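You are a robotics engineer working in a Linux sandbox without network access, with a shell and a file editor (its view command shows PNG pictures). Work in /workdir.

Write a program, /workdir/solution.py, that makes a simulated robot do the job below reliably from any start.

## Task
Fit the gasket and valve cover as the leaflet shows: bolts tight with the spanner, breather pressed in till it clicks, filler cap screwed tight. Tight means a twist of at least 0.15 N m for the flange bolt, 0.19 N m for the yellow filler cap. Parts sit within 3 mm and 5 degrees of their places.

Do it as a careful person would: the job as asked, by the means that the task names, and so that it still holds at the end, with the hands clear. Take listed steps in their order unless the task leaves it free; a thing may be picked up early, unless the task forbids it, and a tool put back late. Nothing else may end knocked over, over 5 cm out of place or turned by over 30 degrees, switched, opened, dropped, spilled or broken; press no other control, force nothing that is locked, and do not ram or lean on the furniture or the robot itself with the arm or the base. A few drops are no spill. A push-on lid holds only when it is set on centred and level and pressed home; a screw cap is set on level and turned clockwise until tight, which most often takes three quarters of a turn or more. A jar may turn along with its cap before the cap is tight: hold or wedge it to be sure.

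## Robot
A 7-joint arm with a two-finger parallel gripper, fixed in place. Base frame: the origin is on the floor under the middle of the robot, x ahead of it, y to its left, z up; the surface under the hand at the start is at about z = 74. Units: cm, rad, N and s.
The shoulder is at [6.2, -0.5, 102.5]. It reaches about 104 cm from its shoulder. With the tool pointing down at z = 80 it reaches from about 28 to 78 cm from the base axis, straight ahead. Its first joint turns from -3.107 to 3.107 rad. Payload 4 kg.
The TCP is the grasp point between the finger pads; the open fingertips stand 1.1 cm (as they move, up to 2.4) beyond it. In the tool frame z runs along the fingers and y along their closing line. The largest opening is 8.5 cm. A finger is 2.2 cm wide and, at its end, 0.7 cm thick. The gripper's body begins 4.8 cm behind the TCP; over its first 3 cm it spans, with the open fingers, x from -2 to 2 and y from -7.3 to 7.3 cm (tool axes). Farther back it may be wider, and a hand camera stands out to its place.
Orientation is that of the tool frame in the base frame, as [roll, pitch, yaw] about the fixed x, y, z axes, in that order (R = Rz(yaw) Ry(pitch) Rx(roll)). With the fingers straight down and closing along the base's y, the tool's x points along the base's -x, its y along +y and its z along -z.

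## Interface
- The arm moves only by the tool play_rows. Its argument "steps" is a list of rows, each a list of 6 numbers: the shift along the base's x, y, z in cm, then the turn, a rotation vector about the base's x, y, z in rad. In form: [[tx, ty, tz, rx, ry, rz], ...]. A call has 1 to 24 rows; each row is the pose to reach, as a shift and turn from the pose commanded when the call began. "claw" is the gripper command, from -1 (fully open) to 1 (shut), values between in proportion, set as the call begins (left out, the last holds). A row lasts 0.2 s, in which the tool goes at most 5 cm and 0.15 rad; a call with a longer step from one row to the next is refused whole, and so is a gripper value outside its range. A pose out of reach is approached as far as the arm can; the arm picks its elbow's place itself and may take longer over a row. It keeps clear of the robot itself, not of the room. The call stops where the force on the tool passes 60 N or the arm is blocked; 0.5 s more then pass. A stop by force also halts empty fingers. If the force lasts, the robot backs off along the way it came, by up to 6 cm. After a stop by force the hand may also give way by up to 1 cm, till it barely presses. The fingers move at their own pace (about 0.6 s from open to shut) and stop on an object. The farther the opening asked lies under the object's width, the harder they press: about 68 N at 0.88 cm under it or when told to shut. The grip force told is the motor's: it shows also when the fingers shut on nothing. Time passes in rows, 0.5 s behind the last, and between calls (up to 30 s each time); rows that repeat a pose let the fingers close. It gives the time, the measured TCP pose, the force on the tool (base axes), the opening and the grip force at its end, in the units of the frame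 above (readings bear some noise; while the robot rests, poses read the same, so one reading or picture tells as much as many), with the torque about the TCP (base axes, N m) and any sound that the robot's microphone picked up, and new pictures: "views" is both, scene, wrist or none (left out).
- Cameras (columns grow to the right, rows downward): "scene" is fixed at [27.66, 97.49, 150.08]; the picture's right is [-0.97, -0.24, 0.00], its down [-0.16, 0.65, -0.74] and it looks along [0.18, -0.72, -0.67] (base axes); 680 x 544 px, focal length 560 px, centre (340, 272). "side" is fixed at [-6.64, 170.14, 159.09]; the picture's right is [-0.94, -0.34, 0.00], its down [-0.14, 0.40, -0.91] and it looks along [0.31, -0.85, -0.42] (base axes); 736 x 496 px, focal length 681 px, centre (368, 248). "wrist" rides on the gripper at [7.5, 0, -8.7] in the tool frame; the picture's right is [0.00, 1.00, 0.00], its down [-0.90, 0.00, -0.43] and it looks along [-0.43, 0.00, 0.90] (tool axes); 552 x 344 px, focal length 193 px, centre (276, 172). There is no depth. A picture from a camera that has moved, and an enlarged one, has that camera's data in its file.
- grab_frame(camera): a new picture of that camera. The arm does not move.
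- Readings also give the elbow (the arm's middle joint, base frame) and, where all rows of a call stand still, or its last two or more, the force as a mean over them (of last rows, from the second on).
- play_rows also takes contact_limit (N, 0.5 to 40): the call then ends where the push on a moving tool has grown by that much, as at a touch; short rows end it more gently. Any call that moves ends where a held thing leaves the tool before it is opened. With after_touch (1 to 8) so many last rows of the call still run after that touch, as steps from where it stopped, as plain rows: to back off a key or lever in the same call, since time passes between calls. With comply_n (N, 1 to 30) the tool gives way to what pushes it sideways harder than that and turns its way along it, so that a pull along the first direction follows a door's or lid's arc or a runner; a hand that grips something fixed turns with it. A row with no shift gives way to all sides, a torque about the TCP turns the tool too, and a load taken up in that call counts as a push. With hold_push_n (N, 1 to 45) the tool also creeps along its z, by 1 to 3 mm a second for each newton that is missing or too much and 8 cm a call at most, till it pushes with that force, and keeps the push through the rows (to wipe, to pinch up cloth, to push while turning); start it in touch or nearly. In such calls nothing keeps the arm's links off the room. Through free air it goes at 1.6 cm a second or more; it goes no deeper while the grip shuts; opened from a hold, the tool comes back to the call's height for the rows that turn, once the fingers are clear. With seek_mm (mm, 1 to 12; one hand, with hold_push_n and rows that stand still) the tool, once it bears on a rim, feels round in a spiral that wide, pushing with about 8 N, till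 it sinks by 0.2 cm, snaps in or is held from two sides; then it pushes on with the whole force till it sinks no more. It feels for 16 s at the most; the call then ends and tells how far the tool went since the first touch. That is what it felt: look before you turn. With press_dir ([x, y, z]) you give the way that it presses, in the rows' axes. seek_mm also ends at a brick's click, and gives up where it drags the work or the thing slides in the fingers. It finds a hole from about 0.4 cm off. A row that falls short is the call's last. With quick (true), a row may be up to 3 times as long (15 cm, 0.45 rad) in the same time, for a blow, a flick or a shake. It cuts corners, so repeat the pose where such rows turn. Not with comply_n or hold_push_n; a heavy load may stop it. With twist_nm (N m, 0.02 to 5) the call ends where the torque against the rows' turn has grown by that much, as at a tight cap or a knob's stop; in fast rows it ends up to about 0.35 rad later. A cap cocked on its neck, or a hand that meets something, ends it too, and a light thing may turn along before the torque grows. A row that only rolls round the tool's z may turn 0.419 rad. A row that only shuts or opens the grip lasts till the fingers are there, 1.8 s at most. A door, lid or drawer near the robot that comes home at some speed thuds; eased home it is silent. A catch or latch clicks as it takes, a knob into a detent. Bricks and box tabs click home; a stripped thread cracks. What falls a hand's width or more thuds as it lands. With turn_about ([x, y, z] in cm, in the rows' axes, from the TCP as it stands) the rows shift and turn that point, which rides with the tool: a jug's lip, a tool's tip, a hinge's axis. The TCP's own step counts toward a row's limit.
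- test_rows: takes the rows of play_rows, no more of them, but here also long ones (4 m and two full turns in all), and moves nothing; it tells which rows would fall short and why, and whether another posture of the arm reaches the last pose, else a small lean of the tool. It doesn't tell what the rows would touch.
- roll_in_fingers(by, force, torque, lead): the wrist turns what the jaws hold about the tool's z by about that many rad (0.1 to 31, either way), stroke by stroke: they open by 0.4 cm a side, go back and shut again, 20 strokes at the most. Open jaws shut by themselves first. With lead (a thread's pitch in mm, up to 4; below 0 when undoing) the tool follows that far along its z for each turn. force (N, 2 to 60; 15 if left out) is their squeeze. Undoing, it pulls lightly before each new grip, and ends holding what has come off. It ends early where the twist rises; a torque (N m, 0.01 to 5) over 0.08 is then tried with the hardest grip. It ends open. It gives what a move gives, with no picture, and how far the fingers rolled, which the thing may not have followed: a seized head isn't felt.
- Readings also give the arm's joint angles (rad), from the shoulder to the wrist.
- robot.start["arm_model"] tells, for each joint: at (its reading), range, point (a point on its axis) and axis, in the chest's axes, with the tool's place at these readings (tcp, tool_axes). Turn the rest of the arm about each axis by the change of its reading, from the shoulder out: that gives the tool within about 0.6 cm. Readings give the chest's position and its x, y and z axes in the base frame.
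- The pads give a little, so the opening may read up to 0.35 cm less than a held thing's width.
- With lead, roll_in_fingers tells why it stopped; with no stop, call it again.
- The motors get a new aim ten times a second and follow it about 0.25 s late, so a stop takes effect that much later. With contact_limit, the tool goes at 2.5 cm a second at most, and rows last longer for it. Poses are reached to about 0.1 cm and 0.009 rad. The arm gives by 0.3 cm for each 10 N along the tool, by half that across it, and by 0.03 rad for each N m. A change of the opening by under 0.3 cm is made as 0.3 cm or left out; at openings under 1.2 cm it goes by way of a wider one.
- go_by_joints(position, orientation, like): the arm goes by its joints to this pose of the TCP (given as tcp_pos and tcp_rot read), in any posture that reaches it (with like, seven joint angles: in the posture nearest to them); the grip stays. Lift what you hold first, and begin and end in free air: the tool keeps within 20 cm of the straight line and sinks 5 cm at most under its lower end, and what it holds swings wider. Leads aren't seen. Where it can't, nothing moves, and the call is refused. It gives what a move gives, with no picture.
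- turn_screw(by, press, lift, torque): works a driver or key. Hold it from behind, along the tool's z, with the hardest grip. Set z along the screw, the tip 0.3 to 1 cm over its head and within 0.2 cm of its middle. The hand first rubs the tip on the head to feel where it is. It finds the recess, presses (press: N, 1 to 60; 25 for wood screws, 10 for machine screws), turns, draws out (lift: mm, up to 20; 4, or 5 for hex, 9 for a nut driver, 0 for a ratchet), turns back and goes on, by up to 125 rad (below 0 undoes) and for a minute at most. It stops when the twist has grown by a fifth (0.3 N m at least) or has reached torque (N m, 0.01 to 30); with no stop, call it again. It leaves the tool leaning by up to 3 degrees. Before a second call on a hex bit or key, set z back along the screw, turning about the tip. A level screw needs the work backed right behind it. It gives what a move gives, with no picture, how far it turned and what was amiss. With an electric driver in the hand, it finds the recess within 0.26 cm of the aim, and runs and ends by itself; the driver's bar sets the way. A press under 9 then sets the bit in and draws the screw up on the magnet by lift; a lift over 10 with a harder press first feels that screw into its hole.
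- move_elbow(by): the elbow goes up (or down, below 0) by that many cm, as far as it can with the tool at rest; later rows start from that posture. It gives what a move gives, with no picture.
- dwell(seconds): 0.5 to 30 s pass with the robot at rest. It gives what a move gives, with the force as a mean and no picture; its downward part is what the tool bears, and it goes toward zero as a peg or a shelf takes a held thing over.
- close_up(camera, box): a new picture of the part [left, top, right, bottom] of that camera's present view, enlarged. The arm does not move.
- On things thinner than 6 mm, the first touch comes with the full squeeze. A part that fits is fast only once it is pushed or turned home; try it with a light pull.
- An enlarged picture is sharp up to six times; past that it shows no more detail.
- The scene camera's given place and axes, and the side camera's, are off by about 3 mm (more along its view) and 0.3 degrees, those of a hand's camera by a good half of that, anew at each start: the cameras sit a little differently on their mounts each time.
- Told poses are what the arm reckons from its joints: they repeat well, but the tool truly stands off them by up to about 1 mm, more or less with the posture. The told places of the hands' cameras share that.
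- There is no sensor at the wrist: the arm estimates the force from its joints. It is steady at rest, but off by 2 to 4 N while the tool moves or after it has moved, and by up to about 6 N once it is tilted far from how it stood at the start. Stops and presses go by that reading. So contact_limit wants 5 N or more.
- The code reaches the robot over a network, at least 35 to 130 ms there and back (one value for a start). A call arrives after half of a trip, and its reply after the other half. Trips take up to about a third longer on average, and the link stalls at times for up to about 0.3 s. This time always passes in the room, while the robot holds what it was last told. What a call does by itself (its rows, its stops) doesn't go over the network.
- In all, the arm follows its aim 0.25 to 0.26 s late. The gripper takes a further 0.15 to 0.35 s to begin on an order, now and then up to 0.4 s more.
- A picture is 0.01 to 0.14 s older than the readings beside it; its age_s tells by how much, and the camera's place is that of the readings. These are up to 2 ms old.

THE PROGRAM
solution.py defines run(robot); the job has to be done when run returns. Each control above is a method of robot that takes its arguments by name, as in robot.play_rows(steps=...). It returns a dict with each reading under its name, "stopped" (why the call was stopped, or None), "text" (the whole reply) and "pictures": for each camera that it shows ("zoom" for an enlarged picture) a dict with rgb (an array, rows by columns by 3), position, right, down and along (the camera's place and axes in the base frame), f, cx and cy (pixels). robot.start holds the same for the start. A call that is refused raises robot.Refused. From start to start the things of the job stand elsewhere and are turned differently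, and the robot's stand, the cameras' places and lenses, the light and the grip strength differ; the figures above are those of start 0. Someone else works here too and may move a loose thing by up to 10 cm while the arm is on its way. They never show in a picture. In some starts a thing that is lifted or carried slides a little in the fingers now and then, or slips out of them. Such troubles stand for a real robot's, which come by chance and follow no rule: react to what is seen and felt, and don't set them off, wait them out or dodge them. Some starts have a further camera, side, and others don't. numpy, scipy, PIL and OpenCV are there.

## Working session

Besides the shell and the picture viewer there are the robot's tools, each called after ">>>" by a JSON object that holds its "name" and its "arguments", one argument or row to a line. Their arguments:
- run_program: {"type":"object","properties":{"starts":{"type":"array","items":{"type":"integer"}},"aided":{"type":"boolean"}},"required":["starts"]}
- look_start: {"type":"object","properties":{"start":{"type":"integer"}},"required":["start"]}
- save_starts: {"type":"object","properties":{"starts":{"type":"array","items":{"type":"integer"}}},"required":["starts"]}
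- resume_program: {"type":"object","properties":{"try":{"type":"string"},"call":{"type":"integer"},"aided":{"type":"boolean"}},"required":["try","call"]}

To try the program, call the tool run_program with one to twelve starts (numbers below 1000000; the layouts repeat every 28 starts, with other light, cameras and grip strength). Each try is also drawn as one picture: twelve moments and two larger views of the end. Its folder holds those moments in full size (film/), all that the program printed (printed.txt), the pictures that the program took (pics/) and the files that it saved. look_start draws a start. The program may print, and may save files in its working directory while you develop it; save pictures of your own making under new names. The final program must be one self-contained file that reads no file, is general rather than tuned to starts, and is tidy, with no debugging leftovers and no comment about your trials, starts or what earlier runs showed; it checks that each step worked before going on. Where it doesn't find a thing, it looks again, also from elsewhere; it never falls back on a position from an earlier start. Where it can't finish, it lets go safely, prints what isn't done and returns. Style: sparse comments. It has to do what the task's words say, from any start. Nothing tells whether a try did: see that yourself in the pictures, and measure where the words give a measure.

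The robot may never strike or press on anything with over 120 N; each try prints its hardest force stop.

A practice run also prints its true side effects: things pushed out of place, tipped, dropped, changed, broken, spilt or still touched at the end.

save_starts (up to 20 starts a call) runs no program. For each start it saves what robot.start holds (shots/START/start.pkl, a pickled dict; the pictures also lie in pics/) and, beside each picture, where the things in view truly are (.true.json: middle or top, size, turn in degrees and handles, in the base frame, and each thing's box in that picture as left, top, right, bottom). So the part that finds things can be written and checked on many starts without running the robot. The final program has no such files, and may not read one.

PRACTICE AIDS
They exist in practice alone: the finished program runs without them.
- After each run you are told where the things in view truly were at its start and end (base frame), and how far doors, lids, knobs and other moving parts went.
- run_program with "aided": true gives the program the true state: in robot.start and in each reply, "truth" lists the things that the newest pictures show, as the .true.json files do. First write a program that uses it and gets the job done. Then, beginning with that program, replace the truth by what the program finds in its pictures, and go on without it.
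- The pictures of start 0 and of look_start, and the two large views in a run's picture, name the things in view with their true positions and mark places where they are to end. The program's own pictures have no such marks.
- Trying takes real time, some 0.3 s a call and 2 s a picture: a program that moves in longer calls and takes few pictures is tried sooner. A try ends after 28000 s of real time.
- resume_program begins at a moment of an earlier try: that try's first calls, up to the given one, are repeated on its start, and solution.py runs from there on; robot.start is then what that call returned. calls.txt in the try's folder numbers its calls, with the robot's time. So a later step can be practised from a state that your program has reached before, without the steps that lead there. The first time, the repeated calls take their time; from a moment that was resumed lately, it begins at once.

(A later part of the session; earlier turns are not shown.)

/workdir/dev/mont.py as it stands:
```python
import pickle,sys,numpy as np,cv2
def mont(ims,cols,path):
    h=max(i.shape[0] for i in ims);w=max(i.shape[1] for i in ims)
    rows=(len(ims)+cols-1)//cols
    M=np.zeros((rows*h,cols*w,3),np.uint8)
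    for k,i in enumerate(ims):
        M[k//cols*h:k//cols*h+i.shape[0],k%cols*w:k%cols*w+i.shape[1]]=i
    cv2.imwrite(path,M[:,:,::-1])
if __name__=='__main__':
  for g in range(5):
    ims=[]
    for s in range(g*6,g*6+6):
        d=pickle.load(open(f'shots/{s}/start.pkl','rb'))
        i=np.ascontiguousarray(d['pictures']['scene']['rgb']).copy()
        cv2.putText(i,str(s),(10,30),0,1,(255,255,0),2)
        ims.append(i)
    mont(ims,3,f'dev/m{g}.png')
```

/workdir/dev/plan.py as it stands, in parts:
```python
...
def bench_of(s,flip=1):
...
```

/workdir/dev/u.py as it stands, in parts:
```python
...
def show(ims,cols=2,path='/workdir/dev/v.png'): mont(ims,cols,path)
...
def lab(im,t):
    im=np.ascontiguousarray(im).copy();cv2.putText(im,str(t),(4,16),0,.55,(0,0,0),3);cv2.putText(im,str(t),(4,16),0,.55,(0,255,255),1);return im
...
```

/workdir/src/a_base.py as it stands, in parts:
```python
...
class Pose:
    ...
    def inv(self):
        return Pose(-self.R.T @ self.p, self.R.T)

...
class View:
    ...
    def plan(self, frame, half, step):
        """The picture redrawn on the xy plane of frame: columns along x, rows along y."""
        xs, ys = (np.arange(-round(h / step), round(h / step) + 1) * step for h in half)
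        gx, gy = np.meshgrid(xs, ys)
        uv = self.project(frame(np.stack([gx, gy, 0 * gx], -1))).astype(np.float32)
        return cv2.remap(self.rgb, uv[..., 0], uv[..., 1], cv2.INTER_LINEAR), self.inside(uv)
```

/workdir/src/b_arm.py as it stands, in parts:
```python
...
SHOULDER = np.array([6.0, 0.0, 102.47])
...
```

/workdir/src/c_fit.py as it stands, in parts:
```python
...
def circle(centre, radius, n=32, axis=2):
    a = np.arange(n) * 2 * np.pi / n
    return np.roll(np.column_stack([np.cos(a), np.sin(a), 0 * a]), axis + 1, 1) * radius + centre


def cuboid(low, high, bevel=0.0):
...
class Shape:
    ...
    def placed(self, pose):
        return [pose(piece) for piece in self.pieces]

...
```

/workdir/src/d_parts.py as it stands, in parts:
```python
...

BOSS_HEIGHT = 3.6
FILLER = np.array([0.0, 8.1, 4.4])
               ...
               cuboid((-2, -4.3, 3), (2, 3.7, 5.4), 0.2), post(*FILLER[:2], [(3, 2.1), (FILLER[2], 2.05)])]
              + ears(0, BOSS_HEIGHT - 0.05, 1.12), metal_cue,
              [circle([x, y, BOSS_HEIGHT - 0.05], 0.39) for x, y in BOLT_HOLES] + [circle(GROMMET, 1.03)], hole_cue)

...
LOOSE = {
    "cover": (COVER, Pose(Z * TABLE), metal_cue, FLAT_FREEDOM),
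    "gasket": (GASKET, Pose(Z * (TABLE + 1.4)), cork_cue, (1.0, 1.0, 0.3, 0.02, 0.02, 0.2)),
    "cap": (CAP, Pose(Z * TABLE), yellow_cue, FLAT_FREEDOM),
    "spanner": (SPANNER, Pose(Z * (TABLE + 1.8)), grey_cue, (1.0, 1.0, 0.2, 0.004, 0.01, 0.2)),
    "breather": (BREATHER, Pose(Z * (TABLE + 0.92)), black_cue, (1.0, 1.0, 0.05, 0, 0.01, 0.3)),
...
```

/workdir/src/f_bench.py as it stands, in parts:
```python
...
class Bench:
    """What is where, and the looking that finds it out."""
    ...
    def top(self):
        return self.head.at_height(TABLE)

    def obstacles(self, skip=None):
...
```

```bash
cd /workdir && cat src/e_see.py src/f_bench.py src/g_holds.py src/h_job.py src/z_dev.py
```

```text
# ---------------------------------------------------------------- seeing

def find_plate(views):
    """The green plate under the cylinder head, its x pointing away from the robot; or None."""
    step, half = 0.5, (80, 100)
    frame = Pose([30, 0, TABLE + 0.8])
    plans = [view.plan(frame, half, step) for view in views]
    green = np.mean([green_cue(rgb) * seen for rgb, seen in plans], 0).astype(np.float32)
    gx, gy = np.meshgrid(*[np.arange(-44, 45) * step] * 2)
    best, found = 0.12, None
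    for yaw in np.radians(np.arange(0, 180, 3)):
        u, v = np.abs(gx * np.cos(yaw) + gy * np.sin(yaw)), np.abs(gy * np.cos(yaw) - gx * np.sin(yaw))
        rim = (u < 9) & (v < 14) & ((u > 5.4) | (v > 12.7))
        kernel = np.where(rim, 1.0, -1.0 * ((u < 12) & (v < 17))) / rim.sum()
        _, score, _, spot = cv2.minMaxLoc(cv2.filter2D(green, -1, kernel, borderType=cv2.BORDER_CONSTANT))
        if score > best:
            p = frame(np.r_[np.array(spot) * step - half, 0])
            best, found = score, flat(p, bearing(p) + wrap(yaw - bearing(p), np.pi))
    return found


def calibrate(finger_fits, block_fits):
    """The hand camera's true place against its told one, and the pose of the block that it saw."""
    block = block_fits[0].pose
    wobble = np.array([0.03] * 3 + [0.0008] * 3)
    prior = np.r_[[0.2] * 3, [0.004] * 3, 1, 1, 0.3, 1e-4, 1e-4, 0.1, np.tile(wobble, len(block_fits))]

    def misses(x):
        x = x * prior
        poses = [f.edges[0].view.tool for f in finger_fits]
        poses += [block * nudge(x[6:12]) * nudge(d) for d in x[12:].reshape(-1, 6)]
        out = [x / prior]
        for fit, pose in zip(finger_fits + block_fits, poses):
            for e in fit.edges:
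                moved = e.view.pose * (e.view.told * nudge(x[:6])).inv() * pose
                good = np.sqrt(e.weight) * (np.abs(e.misses(fit.pose)) < 1.5)
                out.append(e.misses(moved) * good * 6 / np.sqrt(len(good) + 20))
        return np.concatenate(out)

    x = least_squares(misses, np.zeros(len(prior)), diff_step=1e-4, method="lm").x * prior
    return nudge(x[:6]), block * nudge(x[6:12])


def find(view, kind, area, hiding=(), count=1):
    """The fits of the things of one kind that a view shows."""
    shape, rest, cue, freedom = LOOSE[kind]
    middle = (shape.points.min(0) + shape.points.max(0)) / 2
    reach = 1.5 if kind == "cover" else 0.5
    turns = np.arange(3) * np.pi / 3 if kind == "cap" else (0, np.pi)
    fits = []
    for score, pose in spot(view, shape, rest, cue, area, hiding, count + 1):
        if score < 0.3:
            break
        fit = max((Fit([view], shape, pose.turned(Z * a, pose(middle)), freedom, reach, hiding) for a in turns),
                  key=lambda f: f.quality)
        fit.score = score
        if fit.quality > 0.45 and all(np.linalg.norm(fit.pose(middle) - f.pose(middle)) > 0.6 for f in fits):
            fits.append(fit)
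    return sorted(fits, key=lambda f: -f.quality * f.score)[:count]


def hexagon(view, frame, across, reach=0.25, turn=np.pi / 6, rim=None):
    """A hexagon near the origin of frame, in its plane and with corners along x, perhaps inside a round rim.

    Returns its pose, its size against the one expected, and how clearly its sides show.
    """
    step, half = 0.01, 1.0 + reach
    level = np.log(view.plan(frame, (half, half), step)[0] + 20.0)
    gx, gy = (gaussian_filter(level, (1.4, 1.4, 0), order=o) for o in ((0, 1, 0), (1, 0, 0)))
    tensor = np.dstack([(gx * gx).sum(2), (gx * gy).sum(2), (gy * gy).sum(2)]).astype(np.float32)
    tensor = cv2.GaussianBlur(tensor, (0, 0), 1.0)
    facing = np.pi / 6 + np.arange(6)[:, None] * np.pi / 3 + np.zeros(9)
    points = (across / 2 + 1j * np.linspace(-0.23, 0.23, 9)) * np.exp(1j * facing)
    if rim:
        facing = np.vstack([facing, facing + np.linspace(-0.46, 0.46, 9)])
        points = np.vstack([points, rim * np.exp(1j * facing[6:])])

    def sides(centres, yaw, scale):
        at = (np.reshape(centres, (-1, 1)) + scale * points.ravel() * np.exp(1j * yaw)) / step
        xx, xy, yy = np.moveaxis(sample(tensor, np.dstack([at.real, at.imag]) + round(half / step)), 2, 0)
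        twice = 2 * (facing.ravel() + yaw)
        edge = np.sqrt(np.maximum((xx - yy) * np.cos(twice) + 2 * xy * np.sin(twice), 0))
        return np.log1p(edge / 0.015).reshape(len(at), -1, 9).mean(2)

    grid = np.arange(-reach, reach + 0.001, 0.02)
    centres = (grid + 1j * grid[:, None]).ravel()
    tries = [(yaw, scale) for yaw in np.arange(-turn, turn + 0.001, 0.05)
             for scale in ((0.92, 0.96, 1, 1.04, 1.08) if rim else (0.98, 1.02))]
    scores = np.array([sides(centres, *t).mean(1) for t in tries])
    k, c = np.unravel_index(scores.argmax(), scores.shape)
    x = np.r_[centres[c].real, centres[c].imag, tries[k]]
    x = minimize(lambda x: -sides(x[0] + 1j * x[1], *x[2:]).mean(), x, method="Nelder-Mead",
                 options=dict(initial_simplex=np.vstack([x, x + 0.012 * np.eye(4)]), xatol=5e-4)).x
    return frame * flat([x[0], x[1], 0], x[2]), x[3], np.sort(sides(x[0] + 1j * x[1], *x[2:])[0])[:4].mean()


# ---------------------------------------------------------------- keeping track of the bench

def corners(frame, x, y):
    return frame([[i * x, j * y, 0] for i in (-1, 1) for j in (-1, 1)])


class Bench:
    """What is where, and the looking that finds it out."""

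    def __init__(self, arm):
        self.arm = arm
        self.head = self.cover = None
        self.loose = {kind: [] for kind in LOOSE}

    @property
    def top(self):
        return self.head.at_height(TABLE)

    def obstacles(self, skip=None):
        top, head = self.top, self.head
        items = [(top, (-27, -64, -5), (60, 64, 0)), (top, (-9, -14, 0), (9, 14, 0.8)),
                 (head, (-5.5, -13, -8), (5.5, 13, 0)), (head, (-1.9, -11, 0), (1.9, 11, 2.6)),
                 (top, (-19, -8, 0), (-16, 8, 2.2)), (top, (-19, -10, 0), (-16, 10, 0.9)),
                 (top, (-19, 19.5, 0), (-16, 22.5, 2.2)), (top, (-19, 17.7, 0), (-16, 24.3, 0.9)),
                 (top, (-19, -33, 0), (-16, -21, 0.9)), (top, (-2.2, -38.5, 0), (0.2, -22.5, 0.9))]
        items += [(top, (-8.7, y - 31.1, 0), (6.7, y - 29.9, 1.4)) for y in (-7.4, -2, 2, 7.4)]
        items += [(top, (14 + 0.46 * z, -28, 0), (42, 30, z + 4.5)) for z in np.arange(0, 26, 4.5)]
        items += [(head, (x - 1.15, y - 1.15, -2), (x + 1.15, y + 1.15, 3.9 if self.cover else 0)) for x, y in BOLT_HOLES]
        if self.cover:
            items += [(self.cover, piece.min(0), piece.max(0)) for piece in COVER.pieces[:4]]
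        for kind, poses in self.loose.items():
            points = LOOSE[kind][0].points
            items += [(pose, points.min(0), points.max(0)) for pose in poses if pose is not skip]
        return Boxes(items)

    def go(self, goal, q=None, load=None):
        self.arm.go(goal, self.obstacles(), q, load)

    def look(self, target, distance, yaw=None, slant=0.0):
        """Brings the hand camera to see target, from as near to the wished side as the arm can."""
        yaw = bearing(target - SHOULDER) if yaw is None else yaw
        obstacles = self.obstacles()
        options = [(turn, lean, more) for turn in (0, 0.4, -0.4, 0.9, -0.9, 1.5, -1.5, np.pi)
                   for lean in (0, 0.15, -0.15, 0.3, -0.3, 0.45, 0.6, 0.8) for more in (0, 4, 9)]
        for turn, lean, more in sorted(options, key=lambda o: abs(o[0]) + 2 * abs(o[1]) + 0.08 * o[2]):
            pose = self.arm.eye(target, distance + more, yaw + turn, slant + lean)
            q = posture(pose, 0.2)
            if q is not None and obstacles.to_arm(q, hand_spheres(FULLY_OPEN)) > 2:
                return self.arm.go(pose, obstacles, q)
        raise Trouble("a place cannot be looked at")

    def balance(self, view, camera):
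        rgb, seen = view.plan(self.top * Pose([-8, 0, 0]), (17, 60), 0.5)
        colour = np.median(rgb[seen], 0)
        self.arm.gain[camera] = self.arm.gain[camera] * BENCH_COLOUR * colour.sum() / colour

    def find_head(self):
        arm = self.arm
        plate = find_plate([arm.cameras["scene"], arm.cameras["wrist"]])
        if plate is None:
            raise Trouble("the cylinder head was not found")
        self.head = plate.at_height(TABLE + HEAD_HEIGHT)
        self.balance(arm.cameras["scene"], "scene")
        self.look(self.top([-12, 0, 0]), 42, self.head.yaw)
        self.balance(arm.snap(self.head.p, margin=99), "wrist")
        self.head = Fit([arm.snap(corners(self.head, 7.6, 13), margin=3)], HEAD, self.head, (2, 2, 0, 0, 0, 0.1), 2.0).pose
        pads = Shape([finger_pieces(arm.opening, Pose())[k] for k in (0, 1, 4, 5)], finger_cue)
        fingers = Fit([arm.snap(arm.pose(pads.points), margin=0.3)], pads, arm.pose, [0.3] * 3 + [0.005] * 3, 0.4)
        block, fits = self.top * Pose([-17.5, 0, 2.2]), []
        for turn in (1.4, 0, -1.4):
            self.look(block.p, 24, self.head.yaw + turn)
            fits.append(Fit([arm.snap(block(BLOCK.points), margin=2)], BLOCK, block, (1, 1, 0.3, 0, 0, 0.05), 0.7))
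        dev_log('cal', fingers.quality, *[f.quality for f in fits])  # DEV
        arm.correction["wrist"], self.block = calibrate([fingers], fits)
        say('corr', arm.correction["wrist"], 'block', self.head.inv() * self.block)  # DEV
        self.look(self.head.p, 24, self.head.yaw)
        fit = Fit(self.tiles(self.head), HEAD, self.head, (1, 1, 0, 0, 0, 0.05), 0.8)
        self.head = fit.pose
        say('head', self.head, fit.quality)  # DEV

    def tiles(self, frame, height=0.0):
        """Enlarged pictures of the two ends of the head, the gasket or the cover."""
        return [self.arm.snap(frame(cuboid((-7.6, 3 * s, 0), (7.6, 13 * s, height))), margin=1) for s in (-1, 1)]

    def hiding(self):
        return HEAD.placed(self.head) + (COVER.placed(self.cover) if self.cover else [])

    def survey(self):
        seen = {kind: [] for kind in LOOSE}
        for x, y in ((-12, -26), (-15, 8), (-14, 42), (6, 32)):
            area = self.top * Pose([x, y, 0])
            self.look(area.p, 42, self.head.yaw)
            view = self.arm.snap(corners(area, 15, 24))
            for kind in LOOSE:
                seen[kind] += find(view, kind, (area, (20, 28)), self.hiding(), 4 if kind == "bolt" else 1)
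        for kind, fits in seen.items():
            dev_log(kind, *[(np.round(f.pose.p[:2]).tolist(), round(f.score, 2), round(float(f.quality), 2)) for f in fits])  # DEV
            poses = []
            for fit in sorted(fits, key=lambda f: -f.quality * f.score):
                if all(np.linalg.norm(fit.pose([1.7, 0, 0]) - p([1.7, 0, 0])) > 1.0 for p in poses):
                    poses.append(fit.pose)
            self.loose[kind] = poses[:4 if kind == "bolt" else 1]

    def pictures(self, kind, pose, margin=1.0):
        shape = LOOSE[kind][0]
        if kind in ("cover", "gasket"):
            return self.tiles(pose, shape.points[:, 2].max())
        return [self.arm.snap(pose(shape.points), margin=margin)]

    def locate(self, kind, guess, yaw=None):
        shape = LOOSE[kind][0]
        middle = guess(shape.middle)
        self.look(middle, 26 if kind in ("cover", "gasket") else 20, yaw)
        views = self.pictures(kind, guess, 1.5)
        return Fit(views, shape, guess, LOOSE[kind][3], 0.6, self.hiding()), views


# ---------------------------------------------------------------- ways to hold things

UPRIGHT = rot(Y * np.pi / 2)
HOVER = 4.0


def pinch(at, yaw, lean, width):
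    """The tool pose whose pads reach down to the point at, the hand leaning towards its camera."""
    pose = down(np.zeros(3), yaw).turned(np.cross(Z, heading(yaw)) * lean)
    middle, corner = pose([[0.65 * np.clip(k * lean, -1, 1), 0, fingertip(width) - 0.45] for k in (1.2, 1e3)])
    return pose.shifted(at - np.r_[middle[:2], corner[2] - 0.45])


class Hold:
    """tool is the grasp in the thing's frame, held the thing in the tool's frame once the jaws have squared it."""

    def __init__(self, tool, width, gape, cost, squared=None, direct=True):
        self.tool, self.width, self.gape, self.cost, self.direct = tool, width, gape, cost, direct
        self.held = (squared or tool).inv()


def gasket_holds():
    for x, y, cost in ((-4.72, 4.3, 0), (-4.72, -4.3, 0), (4.72, 0, 1)):
        for side in (-1, 1):
            for lean in (0, -0.3, 0.3, -0.6):
                yield Hold(pinch([x, y, -0.1], side * np.pi / 2, lean, 1.35), 1.35, 3.0,
                           cost + (side * y > 0) + 3 * abs(lean), direct=lean == 0)
    for y in (-12.1, 12.1):
        for yaw in (0, np.pi):
            for lean in (0, -0.3, -0.6):
                yield Hold(pinch([0, y, -0.1], yaw, lean, 1.55), 1.55, 3.0, 2 + abs(lean), direct=False)


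def cover_holds():
    for lean in np.radians([0, -8, 8, -16, 16, -24, 24, -32, 32, -40, -48]):
        for quarter in range(4):
            width, gape, cost = (4.0, 6.2, 0) if quarter % 2 else (8.0, FULLY_OPEN, 2.5)
            yield Hold(pinch([0, -0.3, 3.65], quarter * np.pi / 2, lean, width), width, gape, cost + 3 * abs(lean))


def cap_holds():
    for yaw in (0, np.pi):
        for lean in (0, -0.25, 0.25, -0.5, 0.5, -0.75):
            square = pinch([0, 0, 2.3], yaw, lean, 1.2)
            for skew in (0, 0.35, -0.35):
                yield Hold(square.turned(Z * skew, np.zeros(3)), 1.2, 3.0 + 2 * abs(skew), 2 * abs(lean) + 3 * abs(skew),
                           square, direct=lean == 0)
    for yaw in np.arange(6) * np.pi / 3:
        for lean in (0, -0.25, 0.25, -0.5, 0.5, -0.75):
            yield Hold(pinch([0, 0, 0.6], yaw, lean, 4.5), 4.5, 6.5, 1.5 + 2 * abs(lean), direct=False)


def spanner_holds():
    for lean in (0.0, 0.18, 0.35, 0.5, -0.2):
        yield Hold(pinch([-5.2, 0, -0.55], 0, lean, 1.0), 1.0, 2.6, abs(lean))


def rod_holds(width, depths, place, ends):
    """Holds across a lying bolt or breather, the camera on the side that will be up, and between its ends."""
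    for lean in (0.5, 0.25, 0.0, -0.25, -0.5, -0.75):
        for depth in depths:
            square = pinch([place(lean), 0, -depth], np.pi, lean, width)
            cost = 0.8 * abs(lean - 0.3) + 4 * (depths[0] - depth)
            for skew, roll in [(s, 0) for s in (0, 0.3, -0.3, 0.6, -0.6)] + [(0, r) for r in (0.1, -0.1, 0.2, -0.2)]:
                tool = square.turned(Z * skew, X * place(lean))
                for room in (1.3, 0.7):
                    gape = room + 2.2 * np.tan(abs(skew)) + width / np.cos(skew)
                    more = 4 * abs(skew) + 8 * abs(roll) + 1.3 - room
                    lying = Pose(R=rot(X * roll))
                    yield Hold(lying * tool, width, gape, cost + more, lying * square, direct=lean >= 0)
            if lean <= 0.25:
                yield Hold(pinch([place(0), 0, -depth], 0, lean, width), width, width + 1.2, cost, direct=False)
    length = ends[1] - ends[0]
    for yaw in (-np.pi / 2, np.pi / 2):
        for lean in (0, -0.25, 0.25, -0.5, 0.5, -0.75):
            for depth in (0.3, 0.1):
                yield Hold(pinch([sum(ends) / 2, 0, -depth], yaw, lean, length), length, length + 1.3,
                           3 + abs(lean) - depth, direct=False)


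HOLDS = {
    "gasket": list(gasket_holds()), "cover": list(cover_holds()), "cap": list(cap_holds()),
    "spanner": list(spanner_holds()),
    "bolt": list(rod_holds(0.58, (0.42, 0.3, 0.18), lambda lean: 1.3 + 0.3 * abs(lean), (-0.83, 4.3))),
    "breather": list(rod_holds(1.9, (0.75, 0.5, 0.25), lambda lean: -1.3 - 0.5 * abs(lean), (-3.4, 1.2))),
}


def ease(pose, obstacles, widths, rise=HOVER, clearance=0.04):
    """How awkward it is to come down to pose, and the posture above it; None if it cannot be done."""
    spheres = np.vstack([hand_spheres(round(w, 1)) for w in widths])
    needed = clearance + 0.6 * ramp(spheres[:, 2], 0.0, -7.0)
    gaps = obstacles.gaps(carried(pose, spheres)) - needed
    if gaps.min() < 0:
        return None
    q = posture(pose)
    above = None if q is None else follow(q, between(pose, pose.shifted(rise * Z), 2))
    if above is None or obstacles.to_arm(q, HAND_BODY) < 0.6 or obstacles.to_arm(above, spheres) < 0.3:
        return None
    tight = max(1.0 - gaps[spheres[:, 2] < -2].min(), 0)
    return max(awkwardness(q), awkwardness(above)) + tight, above


def easiest(goals, held, obstacles, widths, **options):
    """The goal to which a held thing is brought most easily, as (cost, goal, posture above it); or None."""
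    ways = [(ease(goal * held.inv(), obstacles, widths, **options), goal) for goal in goals]
    return min(((way[0], goal, way[1]) for way, goal in ways if way), key=lambda w: w[0], default=None)


def choose_hold(kind, thing, obstacles, onward=None):
    """The best hold and the posture above it, or None; onward gives a hold's later cost, or None."""
    best, found = np.inf, None
    for hold in sorted(HOLDS[kind], key=lambda h: h.cost):
        if hold.cost >= best:
            break
        if onward and not hold.direct:
            continue
        way = ease(thing * hold.tool, obstacles, (hold.width, hold.gape))
        later = way and (onward(hold) if onward else 0.0)
        if later is not None and hold.cost + way[0] + later < best:
            best, found = hold.cost + way[0] + later, (hold, way[1])
    return found


def upright_at(point):
    return [Pose(point, rot(Z * a) @ UPRIGHT) for a in np.radians(np.arange(0, 360, 15))]


# ---------------------------------------------------------------- the job

IN_HAND = (0.6, 0.04, 0.4, 0.02, 0.15, 0.02)


class Job:
    def __init__(self, robot):
        self.arm = Arm(robot)
        self.bench = Bench(self.arm)

    def in_hand(self, kind, held, views=None):
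        arm = self.arm
        views = views or self.bench.pictures(kind, arm.pose * held)
        pads = Pose([0, 0, fingertip(arm.opening) - 0.5])
        fit = Fit(views, LOOSE[kind][0].moved(pads.inv() * held), arm.pose * pads, IN_HAND, 0.5)
        say('in hand', kind, (arm.pose * pads).inv() * fit.pose, fit.quality, 'middle', (fit.pose * pads.inv() * held)(LOOSE[kind][0].middle), *[t for t in tru(kind) if np.linalg.norm(t[0] - arm.pose.p) < 10])  # DEV
        return arm.pose.inv() * fit.pose * pads.inv() * held

    def take(self, kind, thing, goals):
        arm, bench = self.arm, self.bench
        obstacles = bench.obstacles(thing)
        bench.loose[kind].remove(thing)
        memo = {}

        def onward(hold):
            key = tuple(np.round(hold.held.R.ravel(), 2))
            if key not in memo:
                way = easiest(goals, hold.held, obstacles, (hold.width, min(hold.width + 1.4, FULLY_OPEN)))
                memo[key] = way and way[0]
            return memo[key]

        fit, views = bench.locate(kind, thing)
        thing = fit.pose
        hold, q = choose_hold(kind, thing, obstacles, onward)
        say('take', kind, thing, fit.quality, hold.cost, hold.gape)  # DEV
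        arm.grip(hold.gape)
        bench.loose[kind].append(thing)
        bench.go((thing * hold.tool).shifted(HOVER * Z), q)
        bench.loose[kind].remove(thing)
        fit = Fit(views + bench.pictures(kind, thing), LOOSE[kind][0], thing, LOOSE[kind][3], 0.4)
        say('again', thing.inv() * fit.pose, fit.quality)  # DEV
        grasp = fit.pose * hold.tool
        say(arm.settle(grasp, contact_limit=10))
        arm.grip(1.0 if kind == "gasket" else 0); last()
        arm.shift(HOVER * Z)
        return hold, self.in_hand(kind, hold.held)

    def load(self, kind, held):
        points = LOOSE[kind][0].points
        low, high = points.min(0), points.max(0)
        return carried(held, balls(*[np.linspace(a, b, int((b - a) / 3) + 2) for a, b in zip(low, high)], 0.1))


# DEV-ONLY SECTION
import pickle, inspect, time
DEV = dict(n=0, truth=None, log=None)
STD = ('clock','tcp_pos','tcp_rot','ft_force','torque','opening','finger_force','joint angles','elbow','chest position','chest axes',"joints allow a turn about the tool's z of")
def dev_log(*a):
    if DEV['log'] is None: DEV['log'] = open('log.txt', 'w')
    print(*a, file=DEV['log'], flush=True)
def dev_picture(reply, view, camera):
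    DEV['n'] += 1
    who = [f.function for f in inspect.stack(0)[2:6]]
    view.number = DEV['n']
    pic = dict(reply['pictures']['zoom']); pic['rgb'] = cv2.imencode('.png', view.rgb)[1]
    pickle.dump(dict(pic=pic, p=view.tool.p, R=view.tool.R, cp=view.pose.p, cR=view.pose.R, truth=reply.get('truth'), opening=view.opening, who=who, camera=camera), open('v%03d.pkl' % DEV['n'], 'wb'))
    dev_log('PIC', DEV['n'], camera, who)
class DevRobot:
    def __init__(self, robot):
        self.r = robot; self.Refused = robot.Refused; self.n = 0
        s = dict(robot.start)
        if 'arm_model' not in s or s.get('clock', 1) > 0:
            s = dict(robot.dwell(seconds=0.5)); s['pictures'] = {}
            for k in ('wrist', 'scene', 'side'):
                s['pictures'][k] = robot.grab_frame(camera=k)['pictures'][k]
            self.n = 4
        self.start = s
    def __getattr__(self, name):
        def f(**kw):
            r = getattr(self.r, name)(**kw)
            self.n += 1
            if r.get('truth'): DEV['truth'] = r['truth']
            if 'tcp_pos' in r:
                k = {a: round(b, 2) if isinstance(b, float) else b for a, b in kw.items() if a not in ('steps', 'like', 'position', 'orientation')}
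                extra = [l for l in r['text'].split('\n') if l.split(':')[0] not in STD and l != r['stopped'] and not l.startswith('stops so')]
                who = [x.function for x in inspect.stack(0)[1:7] if x.function not in ('play', 'line', 'call', 'shift', 'run', '<module>')][:2]
                DEV['line'] = ' '.join(map(str, (self.n, r['clock'], name[:4], k, r['tcp_pos'], r['tcp_rot'], 'F', r['ft_force'], 'T', r['torque'], 'o', r['opening'], r['finger_force'], (r['stopped'] or '').split('; the commanded')[0], extra or '')))
                dev_log(DEV['line'], '/'.join(who), 'q', r['joint angles'])
            return r
        return f
def say(*a):
    a = [np.round(x, 3).tolist() if isinstance(x, (np.ndarray, float)) else '<%s %s>' % (np.round(x.p, 2).tolist(), np.round(np.degrees(rotvec(x.R)), 1).tolist()) if isinstance(x, Pose) else x for x in a]
    print(*a); dev_log('#', *a)
def last(tag=''): print(tag, DEV['line'])
def tru(name): return [t for t in DEV['truth'] or [] if name in t['name']]

def dev_fit(fit, views):
    import os
    DEV['f'] = DEV.get('f', 0) + 1
    rec = [(getattr(e.view, 'number', 0), e.view.project(fit.pose(e.points)).astype(np.float32), e.found.astype(np.float32), e.weight.astype(np.float32)) for e in fit.edges]
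    pickle.dump((rec, fit.quality, fit.pose.p, fit.pose.R), open('fits.pkl', 'ab'))
def tru(name): return [(t['centre'], t['yaw'], t['tilt']) for t in DEV['truth'] or [] if name in t['name']]

def dev_enc(x):
    if isinstance(x, Pose): return ('POSE', x.p.tolist(), x.R.tolist())
    if isinstance(x, np.ndarray): return ('ARR', x.tolist())
    if isinstance(x, dict): return {k: dev_enc(v) for k, v in x.items() if not isinstance(v, (Arm, Bench, View))}
    if isinstance(x, list): return [dev_enc(v) for v in x]
    if isinstance(x, np.generic): return x.item()
    return x if isinstance(x, (int, float, str, set, tuple)) else None
def dev_dec(x):
    if isinstance(x, tuple) and x and x[0] == 'POSE': return Pose(x[1], x[2])
    if isinstance(x, tuple) and x and x[0] == 'ARR': return np.array(x[1])
    if isinstance(x, dict): return {k: dev_dec(v) for k, v in x.items()}
    if isinstance(x, list): return [dev_dec(v) for v in x]
    return x
def dev_mark(job, name):
    dev_log('MARK', name, job.arm.robot.n)
    open('state_%s.txt' % name, 'w').write(repr(dev_enc(dict(name=name, n=job.arm.robot.n, arm=dict(correction=job.arm.correction, gain=job.arm.gain, aim=job.arm.aim), bench=vars(job.bench), job=vars(job)))))
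STATE = None
def dev_resume(job):
    if STATE is None: return None
    s = dev_dec(STATE)
    vars(job.arm).update(s['arm']); vars(job.bench).update(s['bench']); vars(job).update({k: v for k, v in s['job'].items() if v is not None})
    job.arm.robot.n += s['n']
    return s['name']
```

```bash
cd /workdir && ls exp dev runs | head -120; cat exp/e5.py; cat exp/e9.py; cat dev/plan.py; cat dev/pv.py
```

```text
dev:
cal.py
coarse.py
col.py
det.py
lay.py
m0.png
m1.png
m2.png
m3.png
m4.png
mont.py
plan.py
pv.py
ref.py
summ.py
u.py
v.png
v2.png

exp:
e1.py
e2.py
e3.py
e4.py
e5.py
e6.py
e7.py
e8.py
e9.py
lib0.py

runs:
003_start1
004_start1
005_start1
006_start1
006_start16
006_start18
006_start21
006_start6
006_start9
007_start16
008_start13
008_start16
008_start27
009_start16
009_start27
010_start16
010_start27
011_start16
012_start16
013_start16
014_start16
015_start16
016_start16

def run(robot):
    robot = DevRobot(robot)
    j = Job(robot); arm, b = j.arm, j.bench
    at = dev_resume(j)
    scene = lambda p, m=4: arm.snap(p, 'scene', m)
    if not at:
        b.find_head()
        b.survey()
        hold, held = j.take('gasket', b.loose['gasket'][0], [b.head.shifted(Z)])
        b.go((b.head * held.inv()).shifted(4 * Z), load=j.load('gasket', held))
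        held = j.in_hand('gasket', held)
        goal = (b.head * Pose([0, 0, 0.7], rot(Y * .06))) * held.inv()
        arm.settle(goal.shifted(Z), contact_limit=8)
        arm.shift(-1.4 * Z, step=.15, contact_limit=6); last()
        arm.grip(2.0)
        arm.shift(5 * Z)
        b.look(b.head.p, 24, b.head.yaw)
        f = Fit(b.tiles(b.head), GASKET, b.head, (.5, .5, .3, .05, .05, .02), .5); say('laid', b.head.inv() * f.pose, f.quality, tru('gasket'))
        dev_mark(j, 'cover')
    seat = b.head * Pose(Z * .3)
    if at in (None, 'cover'):
        hold, held = j.take('cover', b.loose['cover'][0], [seat])
        b.go((seat * held.inv()).shifted(4 * Z), load=j.load('cover', held))
        held = j.in_hand('cover', held)
        goal = seat * held.inv()
        arm.settle(goal.shifted(Z), contact_limit=8); last()
        arm.shift(-1.5 * Z, step=.15, contact_limit=10); last(); say('cover at', seat.inv() * arm.pose * held)
        arm.grip(hold.gape)
        arm.shift(5 * Z)
        b.cover = seat
        b.look(seat.p + 3 * Z, 24, b.head.yaw)
        f = Fit(b.tiles(seat, 4), COVER, seat, (.5, .5, .3, .05, .05, .02), .5); say('laid', seat.inv() * f.pose, f.quality, tru('cover'))
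        scene(seat.p, 14)
        b.cover = flat(f.pose.p, f.pose.yaw).at_height(seat.p[2])
        dev_mark(j, 'bolt')
    for k in (0, 1):
        mouth = b.cover(np.r_[BOLT_HOLES[k], BOSS_HEIGHT])
        goals = upright_at(mouth + 3.3 * Z)
        bolt = min(b.loose['bolt'], key=lambda p: (choose_hold('bolt', p, b.obstacles(p), lambda h: 0.0) or [HOLDS['bolt'][-1]])[0].cost)
        hold, held = j.take('bolt', bolt, goals)
        cost, goal, q = easiest(goals, held, b.obstacles(), (0.6, 2.0))
        b.go((goal * held.inv()).shifted(4 * Z), q, load=j.load('bolt', held))
        arm.line((goal * held.inv()).shifted(2 * Z))
        held = j.in_hand('bolt', held, [arm.snap(np.vstack([(arm.pose * held)(BOLT.points), mouth]), margin=1)])
        tip = held([4.3, 0, 0])
        arm.settle((goal * held.inv()).shifted(1.3 * Z), tip); last()
        arm.snap(mouth, margin=1); scene(mouth); say(mouth, [t for t in tru('bolt') if t[0][2] > 80])
        arm.shift(-1.6 * Z, step=.15, contact_limit=6); last()
        scene(mouth)
        arm.grip(2.2)
        arm.shift(-4 * arm.pose.R[:, 2] + Z)
        arm.snap(mouth, margin=2); say([t for t in tru('bolt') if t[0][2] > 80])
        top = down(mouth + (0.65 + 2.39) * Z, b.head.yaw + np.pi / 2)
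        b.go(top.shifted(3 * Z))
        arm.snap(mouth, margin=1)
        arm.settle(top, contact_limit=8); last()
        dev_mark(j, 'roll%d' % k)
        arm.call('roll_in_fingers', by=31, force=15, torque=0.05, lead=1.0); last()
        arm.shift(3 * Z)
        arm.snap(mouth, margin=1); scene(mouth); say([t for t in tru('bolt') if t[0][2] > 80])
    dev_mark(j, 'end')

def run(robot):
    robot = DevRobot(robot)
    j = Job(robot); arm, b = j.arm, j.bench
    at = dev_resume(j); arm.aim = arm.pose
    scene = lambda p, m=4: arm.snap(p, 'scene', m)
    H, held = j.H, j.held
    jaw = lambda: arm.pose * held
    out = lambda: arm.shift(-(2.0 + (jaw().p - H.p) @ heading(jaw().yaw + JAW_ANGLE)) * heading(jaw().yaw + JAW_ANGLE), step=.4)
    tw = lambda: arm.torque[2] + np.cross(arm.pose.p - H.p, arm.force)[2] / 100
    out(); high = 0
    for stroke in range(4):
        a = wrap(np.radians(35) - jaw().yaw)
        arm.play([arm.aim.turned(Z * a * k / 16, H.p) for k in list(range(1, 17)) + [16]])
        v = arm.snap([jaw().p, H.p], margin=1.4)
        P, s, q = hexagon(v, flat(H.at_height(86.35).p, np.radians(50)), .98); say('hex', P, s, q, [(t['foot_top_z'], t['yaw']) for t in DEV['truth'] if 'bolt' in t['name'] and t['centre'][2] > 80])
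        H = P.at_height(86.1)
        goal = H * flat([0, 0, 0], -JAW_ANGLE)
        arm.line(goal.shifted(-2 * H.R[:, 0]) * held.inv())
        arm.settle(goal.shifted(-1.7 * H.R[:, 0]) * held.inv(), held.p)
        stop = arm.line(goal.shifted(-.1 * H.R[:, 0]) * held.inv(), step=.2, contact_limit=10)
        say(H.inv() * jaw(), bool(stop))
        ts = []
        for k in range(20):
            arm.play([arm.aim.turned(-Z * np.radians(5), H.p)] * 3)
            ts.append(round(float(tw()), 2))
            if arm.reply.get('heard'): say('heard', arm.reply['heard'], k)
            if ts[-1] > 2: break
        say(ts); arm.snap(H.p, margin=1.4); scene(H.p)
        if ts[-1] > 2: break
        out()
exec(open('/workdir/dev/u.py').read());src()
import time
from functools import lru_cache
def bench_of(s,flip=1):
    b=Bench(None);b.head=true_head(s)
    for t in truth(s):
        n=t['name'].split()[-1];c=np.array(t['centre']);y=np.radians(t['yaw'])
        if n=='cover': b.loose['cover']=[flat([c[0],c[1],74],y+np.pi/2)]
        if n=='cap': b.loose['cap']=[flat([c[0],c[1],74],y)]
        if n=='gasket': b.loose['gasket']=[flat([c[0],c[1],75.4],y+np.pi/2)]
        if n=='valve': b.loose['breather']=[flat([c[0],c[1],74.95],y+flip*np.pi/2)*Pose([1.1,0,0])]
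        if n=='bolt': b.loose['bolt'].append(flat(c+[0,0,.045*(t['tilt']==85)],y+flip*np.pi/2)*Pose(R=rot(Y*np.radians(90-t['tilt'])))*Pose([-1.73,0,0]))
    return b
def desc(r):
    if r is None: return 'NONE'
    h=r[0];return '%.1f/%.1f%s'%(h.cost,awkwardness(r[1]),'L' if h.width>4.2 else '')
if __name__=='__main__':
 for s in map(int,sys.argv[1:]) if sys.argv[1:] else range(28):
  for flip in (1,-1):
    b=bench_of(s,flip);t=time.time();out=[]
    def test(kind,thing,goals):
        obs=b.obstacles(thing);memo={}
        def onward(h):
            key=tuple(np.round(h.held.R.ravel(),2))
            if key not in memo: e=easiest(goals,h.held,obs,(h.width,min(h.width+1.4,8.5)));memo[key]=e and e[0]
            return memo[key]
        r=choose_hold(kind,thing,obs,onward)
        out.append(kind[:3]+' '+(desc(r)+'/%.1f'%onward(r[0]) if r else '(%s)'%desc(choose_hold(kind,thing,obs))))
    seat=b.head*Pose(Z*.3)
    if flip==1: test('gasket',b.loose['gasket'][0],[b.head.shifted(Z)])
    if flip==1: test('cover',b.loose['cover'][0],[seat])
    b.loose['cover']=[];b.loose['gasket']=[];b.cover=seat
    for k,p in enumerate(b.loose['bolt']): test('bolt',p,upright_at(seat(np.r_[BOLT_HOLES[k],BOSS_HEIGHT+3.4])))
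    test('breather',b.loose['breather'][0],upright_at(seat(GROMMET)))
    if flip==1: test('cap',b.loose['cap'][0],[flat(seat(FILLER),a) for a in range(6)])
    print(s,' | '.join(out),'%.1fs'%(time.time()-t))
# usage: pv.py RUN n1 n2 a-b ... [-c cols] [-k scale] [-raw]
exec(open('/workdir/dev/u.py').read())
a=sys.argv[1:];cols=3;k=1.0;raw=False
if '-c' in a: i=a.index('-c');cols=int(a[i+1]);del a[i:i+2]
if '-k' in a: i=a.index('-k');k=float(a[i+1]);del a[i:i+2]
if '-raw' in a: a.remove('-raw');raw=True
ims=[];run=None
for t in a:
    if '_' in t:
        n,s=t.split('_');run=os.path.basename(glob.glob('/workdir/runs/%03d_start%s'%(int(n),s))[0] if glob.glob('/workdir/runs/%03d_start%s'%(int(n),s)) else glob.glob('/workdir/runs/%03d_*'%int(n))[0]);F={}
        try:
            f=open(rundir(run)+'/fits.pkl','rb')
            while True:
                rec,q,p,R=pickle.load(f)
                for m in {r[0] for r in rec}: F[m]=([r for r in rec if r[0]==m],q)
        except (EOFError,FileNotFoundError): pass
        N=len(glob.glob(rundir(run)+'/v[0-9]*.pkl'))
        continue
    ns=range(N-int(t[1:])+1,N+1) if t[0]=='L' else range(int(t.split('-')[0]),int(t.split('-')[-1])+1)
    for n in ns:
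        v=pic(run,n);kk=k*552/v.rgb.shape[1] if v.rgb.shape[0]<400 else k*344/v.rgb.shape[0]*1.28
        im=cv2.resize(v.rgb,None,fx=kk,fy=kk,interpolation=cv2.INTER_CUBIC if kk>=1 else cv2.INTER_AREA);q=''
        if n in F and not raw:
            q='%.2f'%F[n][1]
            for _,P,Q,W in F[n][0]:
                for p,qq,w in zip(P,Q,W):
                    good=w>.2 and np.linalg.norm(p-qq)<2
                    cv2.circle(im,tuple(np.round(((p+.5)*kk-.5)*16).astype(int).tolist()),12,(0,255,0) if good else (255,0,0),-1,cv2.LINE_AA,4)
        h=int(344*k);o=max(0,(im.shape[0]-h)//2);im=im[o:o+h]
        ims.append(lab(im,'%s #%d %s %s'%(run[9:],n,[w for w in v.who if w not in('tiles','<listcomp>')][0],q)))
show(ims,cols)
```

View /workdir/start0/pics/000_scene.png

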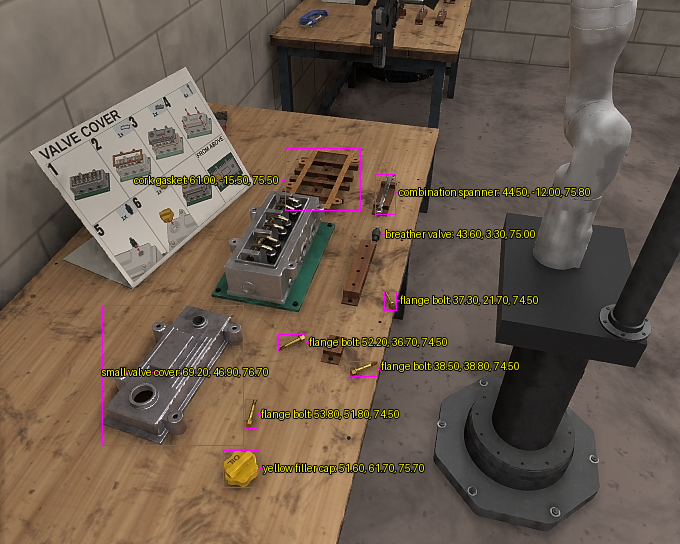

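```bash
cd /workdir && cat dev/u.py dev/lay.py dev/ref.py; ls shots | wc -l; ls shots/4 shots/4/pics; ls runs/010_start16 | grep -v pkl; grep MARK runs/01*/log.txt; cat shots/4/pics/*scene.true.json | head -c 2500
```

```text
import sys,pickle,glob,json,os
sys.path.insert(0,'/workdir/dev')
exec(open('/workdir/src/a_base.py').read())
from mont import mont
np.set_printoptions(precision=3,suppress=True,linewidth=170)
def rundir(n):
    return sorted(glob.glob('/workdir/runs/%03d_*'%n))[0] if isinstance(n,int) else '/workdir/runs/'+n
def load(run,name):
    f=glob.glob(rundir(run)+f'/**/{name}.pkl',recursive=True)[0]
    d=pickle.load(open(f,'rb'));v=View(d['pic']);v.tool=Pose(d['p'],d['R']);v.truth=d.get('truth');v.d=d;return v
def grid(v,frame,half,step,tick=1):
    im,_=v.plan(frame,half,step);im=im.copy()
    h,w=im.shape[:2]
    o=im.copy()
    for k in np.arange(-int(half[0]/tick),int(half[0]/tick)+1)*tick:
        x=int(round(w//2+k/step));cv2.line(o,(x,0),(x,h),(0,255,255),1);cv2.putText(im,'%g'%k,(x+2,12),0,.4,(0,255,255),1)
    for k in np.arange(-int(half[1]/tick),int(half[1]/tick)+1)*tick:
        y=int(round(h//2+k/step));cv2.line(o,(0,y),(w,y),(0,255,255),1);cv2.putText(im,'%g'%k,(2,y-2),0,.4,(0,255,255),1)
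    return cv2.addWeighted(im,.8,o,.2,0)
def show(ims,cols=2,path='/workdir/dev/v.png'): mont(ims,cols,path)
def tri(obs):
    A=np.zeros((3,3));b=np.zeros(3)
    for v,uv in obs:
        d=v.ray(np.array(uv,float));M=np.eye(3)-np.outer(d,d);A+=M;b+=M@v.pose.p
    P=np.linalg.solve(A,b)
    return P,[np.round(v.project(P)-uv,1) for v,uv in obs]
from lay import truth
def start(s): return pickle.load(open(f'/workdir/shots/{s}/start.pkl','rb'))
def true_head(s):
    g=[t for t in truth(s%28) if t['name']=='cork gasket'][0]
    yaw=np.radians(round((g['yaw']+90)/45)*45)
    c=np.array(g['centre']);
    if s%28==15: c=np.array([66,-10.5,0])
    return flat(flat([c[0],c[1],81.8],yaw)([1,30.5,0]),yaw)
TOP=lambda p,a=0: Pose(p,rot(Z*a)@np.array([[0,1,0],[1,0,0],[0,0,-1.]]))
def pic(run,n):
    d=pickle.load(open(rundir(run)+'/v%03d.pkl'%n,'rb'));d['pic']['rgb']=cv2.imdecode(d['pic']['rgb'],1)
    v=View(d['pic']);v.pose=Pose(d['cp'],d['cR']);v.tool=Pose(d['p'],d['R']);v.truth=d.get('truth');v.opening=d['opening'];v.who=d['who'];v.number=n;v.camera=d['camera'];return v
def tagged(run,tag):
    return [pic(run,int(l.split()[2])) for l in open(rundir(run)+'/log.txt') if l.startswith('TAG') and l.split()[1] in tag.split()]
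def allpics(run):
    return [pic(run,int(os.path.basename(f)[1:4])) for f in sorted(glob.glob(rundir(run)+'/v[0-9]*.pkl'))]
def lab(im,t):
    im=np.ascontiguousarray(im).copy();cv2.putText(im,str(t),(4,16),0,.55,(0,0,0),3);cv2.putText(im,str(t),(4,16),0,.55,(0,255,255),1);return im
def runs(n): return [os.path.basename(x) for x in sorted(glob.glob('/workdir/runs/%03d_*'%n),key=lambda x:int(x.split('start')[1].split('_')[0]))]
def snum(r): return int(r.split('start')[1].split('_')[0])
def src(*names):
    for f in sorted(glob.glob('/workdir/src/[b-y]_*.py')): exec(compile(open(f).read(),f,'exec'),globals())
def dev_fit(*a): pass
def dev_log(*a): pass
def say(*a): print(*[np.round(x,3) if isinstance(x,(np.ndarray,float)) else x for x in a])
def draw(fits,v=None,k=2):
    if not isinstance(fits,list): fits=[fits]
    v=v or fits[0].edges[0].view
    im=cv2.resize(v.rgb,None,fx=k,fy=k,interpolation=cv2.INTER_CUBIC)
    for f in fits:
      for e in f.edges:
        if e.view is not v: continue
        for p,q,w in zip(v.project(f.pose(e.points)),e.found,e.weight):
            good=w>.25 and np.linalg.norm(p-q)<1.5
            cv2.circle(im,tuple(np.round(((p+.5)*k-.5)*16).astype(int).tolist()),16,(0,255,0) if good else (255,0,0),-1,cv2.LINE_AA,4)
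    return im
_g={}
def gains(run,cam='wrist'):
    if (run,cam) not in _g:
        H=true_head(snum(run)).at_height(74)
        v=tagged(run,'survey' if cam=='wrist' else 'scene')[-1 if cam!='wrist' else 2];im,ok=v.plan(H*Pose([-10,0,0]),(14,60),.5);m=np.median(im[ok],0)
        _g[run,cam]=np.array([.43,.333,.237])/(m/m.sum())
    return _g[run,cam]
def bal(run,tag):
    vs=tagged(run,tag)
    for v in vs: v.rgb=np.clip(v.rgb*gains(run,v.camera),0,255).astype(np.uint8)
    return vs
def x6(P): return np.r_[P.p*10,rotvec(P.R)*1000].round(1)
import pickle,json,glob,sys,numpy as np
def truth(s):
    T={}
    for f in glob.glob(f'/workdir/shots/{s}/pics/*.true.json'):
        for t in json.load(open(f))['things']:
            T[(t['name'],tuple(t['centre']))]=t
    return [T[k] for k in sorted(T)]
if __name__=='__main__':
  for s in range(34):
    T=truth(s)
    g=[t for t in T if t['name']=='cork gasket']
    o=np.array(g[0]['centre'][:2]) if g else None
    print(s,o,g[0]['yaw'] if g else '', ' '.join(f"{t['name'].split()[-1][:3]}({t['centre'][0]:.0f},{t['centre'][1]:.0f},{t['yaw']:.0f}{'' if t['tilt'] in (0,85) or 'breath' in t['name'] else ',T%d z%.1f'%(t['tilt'],t['centre'][2])})" for t in T if 'gask' not in t['name'] and 'span' not in t['name']))
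# parametric refinement: make(params)->Shape ; cases=[(views,pose,freedom,hiding)]
def sd(view,pieces,P):
    out=np.full(len(P),1e9)
    for pc in pieces:
        uv=view.project(pc);h=uv[cv2.convexHull(uv.astype(np.float32),returnPoints=False)[:,0]]
        n=unit((np.roll(h,-1,0)-h)[:,::-1]*[1,-1]+1e-12)
        out=np.minimum(out,((P[:,None]-h[None])*n[None]).sum(2).max(1))
    return out
def refine(make,p0,cases,rounds=3,reach=.25,sig=.2):
    names=list(p0);p=np.array([p0[k] for k in names],float);pi=p.copy();mk=lambda p:make(**dict(zip(names,p)))
    for it in range(rounds):
        sh=mk(p);shs=[mk(p+1e-3*e) for e in np.eye(len(p))];A=np.eye(len(p))/sig**2;g=(p-pi)/sig**2;fits=[]
        for views,pose,fr,hid in cases:
            f=Fit(views,sh,pose,fr,reach,hid);fits.append(f);fr=np.array(fr,float);free=np.flatnonzero(fr)
            kinds=([0] if sh.cue else [])+([1] if sh.rim_cue else [])
            def res(s,P): return np.concatenate([sd(e.view,[P(x) for x in (s.pieces,s.rims)[kinds[i%len(kinds)]]],e.found) for i,e in enumerate(f.edges) if len(e.found)])
            r=res(sh,f.pose);w=np.concatenate([e.weight for e in f.edges])/(1+(r/(2.5 if it<rounds-1 else 1.2))**2)**2*.1
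            Jp=np.column_stack([(res(s,f.pose)-r)/1e-3 for s in shs]);Jx=np.column_stack([(res(sh,f.pose*nudge(1e-4*np.eye(6)[k]))-r)/1e-4 for k in free])
            B=Jp.T@(w[:,None]*Jx);C=np.linalg.inv(Jx.T@(w[:,None]*Jx)+np.diag(fr[free]**-2.))
            d=pose.inv()*f.pose;x=np.r_[d.p,rotvec(d.R)][free]
            A+=Jp.T@(w[:,None]*Jp)-B@C@B.T;g+=Jp.T@(w*r)-B@C@(Jx.T@(w*r)+x/fr[free]**2)
        p=p-np.linalg.solve(A,g)
    print('q %.2f'%np.mean([f.quality for f in fits]),' '.join('%s=%.3f(%.3f)'%t for t in zip(names,p,np.sqrt(np.diag(np.linalg.inv(A))))))
    return fits
_c={}
def cal6(r):
    if r not in _c:
        H=true_head(snum(r));v=bal(r,'fingers')[0]
        F=Fit([v],Shape(finger_pieces(v.opening,Pose())[0:2]+finger_pieces(v.opening,Pose())[4:6],finger_cue),v.tool,[.3]*3+[.005]*3,.4)
        _c[r]=calibrate([F],[Fit([b],BLOCK,H*Pose([-17.5,0,-5.6]),[1,1,.3,0,0,.05],.6) for b in bal(r,'block')])[0]
    return _c[r]
def views6(r,tag):
    vs=bal(r,tag)
    for v in vs: v.pose=v.told*cal6(r)
    return vs
40
shots/4:
pics
start.pkl

shots/4/pics:
000_scene.json
000_scene.png
000_scene.true.json
000_side.json
000_side.png
000_side.true.json
000_wrist.json
000_wrist.png
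000_wrist.true.json
calls.txt
film
film.png
log.txt
pics
printed.txt
solution.py
runs/011_start16/log.txt:MARK cover 46
runs/011_start16/log.txt:MARK bolt 73
runs/011_start16/log.txt:MARK roll0 102
runs/011_start16/log.txt:MARK roll1 134
runs/011_start16/log.txt:MARK end 138
runs/012_start16/log.txt:MARK sp 165
runs/013_start16/log.txt:MARK on 212
runs/014_start16/log.txt:MARK on 198
{"time_s": 0.0, "things": [{"name": "cork gasket", "centre": [61.0, -20.5, 75.5], "size": [25.8, 15.1, 0.3], "yaw": -90.0, "tilt": 0, "foot_top_z": [75.4, 75.7], "box": [325, 175, 421, 250]}, {"name": "small valve cover", "centre": [65.0, 35.0, 76.7], "size": [25.8, 15.1, 5.4], "yaw": 175.0, "tilt": 0, "foot_top_z": [74.0, 79.4], "box": [120, 319, 277, 431]}, {"name": "flange bolt", "centre": [47.6, 6.3, 74.5], "size": [1.4, 1.4, 5.1], "yaw": -161.0, "tilt": 85, "foot_top_z": [73.5, 75.5], "box": [358, 299, 376, 316]}, {"name": "flange bolt", "centre": [51.9, 6.8, 74.5], "size": [1.4, 1.4, 5.1], "yaw": -22.0, "tilt": 85, "foot_top_z": [73.5, 75.5], "box": [337, 293, 353, 311]}, {"name": "flange bolt", "centre": [50.5, 22.2, 74.5], "size": [1.4, 1.4, 5.1], "yaw": 134.0, "tilt": 85, "foot_top_z": [73.5, 75.5], "box": [296, 349, 325, 359]}, {"name": "flange bolt", "centre": [39.4, 17.4, 74.5], "size": [1.4, 1.4, 5.1], "yaw": -157.0, "tilt": 85, "foot_top_z": [73.5, 75.5], "box": [370, 351, 389, 371]}, {"name": "breather valve", "centre": [40.2, 36.0, 74.9], "size": [1.9, 1.9, 4.6], "yaw": 101.0, "tilt": 90, "foot_top_z": [74.0, 75.9], "box": [314, 420, 330, 446]}, {"name": "yellow filler cap", "centre": [42.8, 25.4, 75.7], "size": [5.2, 4.7, 3.4], "yaw": 51.0, "tilt": 0, "foot_top_z": [74.0, 77.4], "box": [325, 365, 355, 393]}]}
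```

```bash
cd /workdir && sed -i 's/^BOSS_HEIGHT = 3.6/BOSS_HEIGHT = 3.4/; s/ears(0, BOSS_HEIGHT - 0.05, 1.12)/ears(0, BOSS_HEIGHT, 1.12)/; s/circle(\[x, y, BOSS_HEIGHT - 0.05\], 0.39)/circle([x, y, BOSS_HEIGHT], 0.39)/' src/d_parts.py && cat > dev/map.py <<'E'
exec(open('/workdir/dev/plan.py').read().split("if __name__")[0])
ims=[]
for s in map(int,sys.argv[1:]):
    b=bench_of(s);k=6;im=np.full((64*k,100*k,3),235,np.uint8);T=b.top.inv()
    px=lambda P:np.round(np.column_stack([(56-T(P)[:,1])*k,(30-T(P)[:,0])*k])).astype(np.int32)
    o=Bench(None);o.head=b.head;o=o.obstacles()
    for c,h,R in zip(o.centre,o.half,o.R):
        cv2.polylines(im,[cv2.convexHull(px(Pose(c,R)(cuboid(-h,h))))],True,(120,120,120),1)
    col=dict(cover=(100,100,160),gasket=(200,140,60),cap=(240,200,0),breather=(0,0,0),bolt=(255,0,0),spanner=(0,0,0))
    for kind,ps in b.loose.items():
        for p in ps:
            for pc in LOOSE[kind][0].placed(p): cv2.fillConvexPoly(im,cv2.convexHull(px(pc)),col[kind])
    c=px(SHOULDER[None])[0]
    for r in (30,72): cv2.circle(im,tuple(c.tolist()),r*k,(0,160,0),1)
    ims.append(lab(im,'%d %s %d'%(s,b.head.p[:2].round(),np.degrees(b.head.yaw))))
show(ims,3)
E
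python3 dev/map.py 0 1 2 3 4 5 6 7 8 9 10 11 12 13 14
```

```text
(no output)
```

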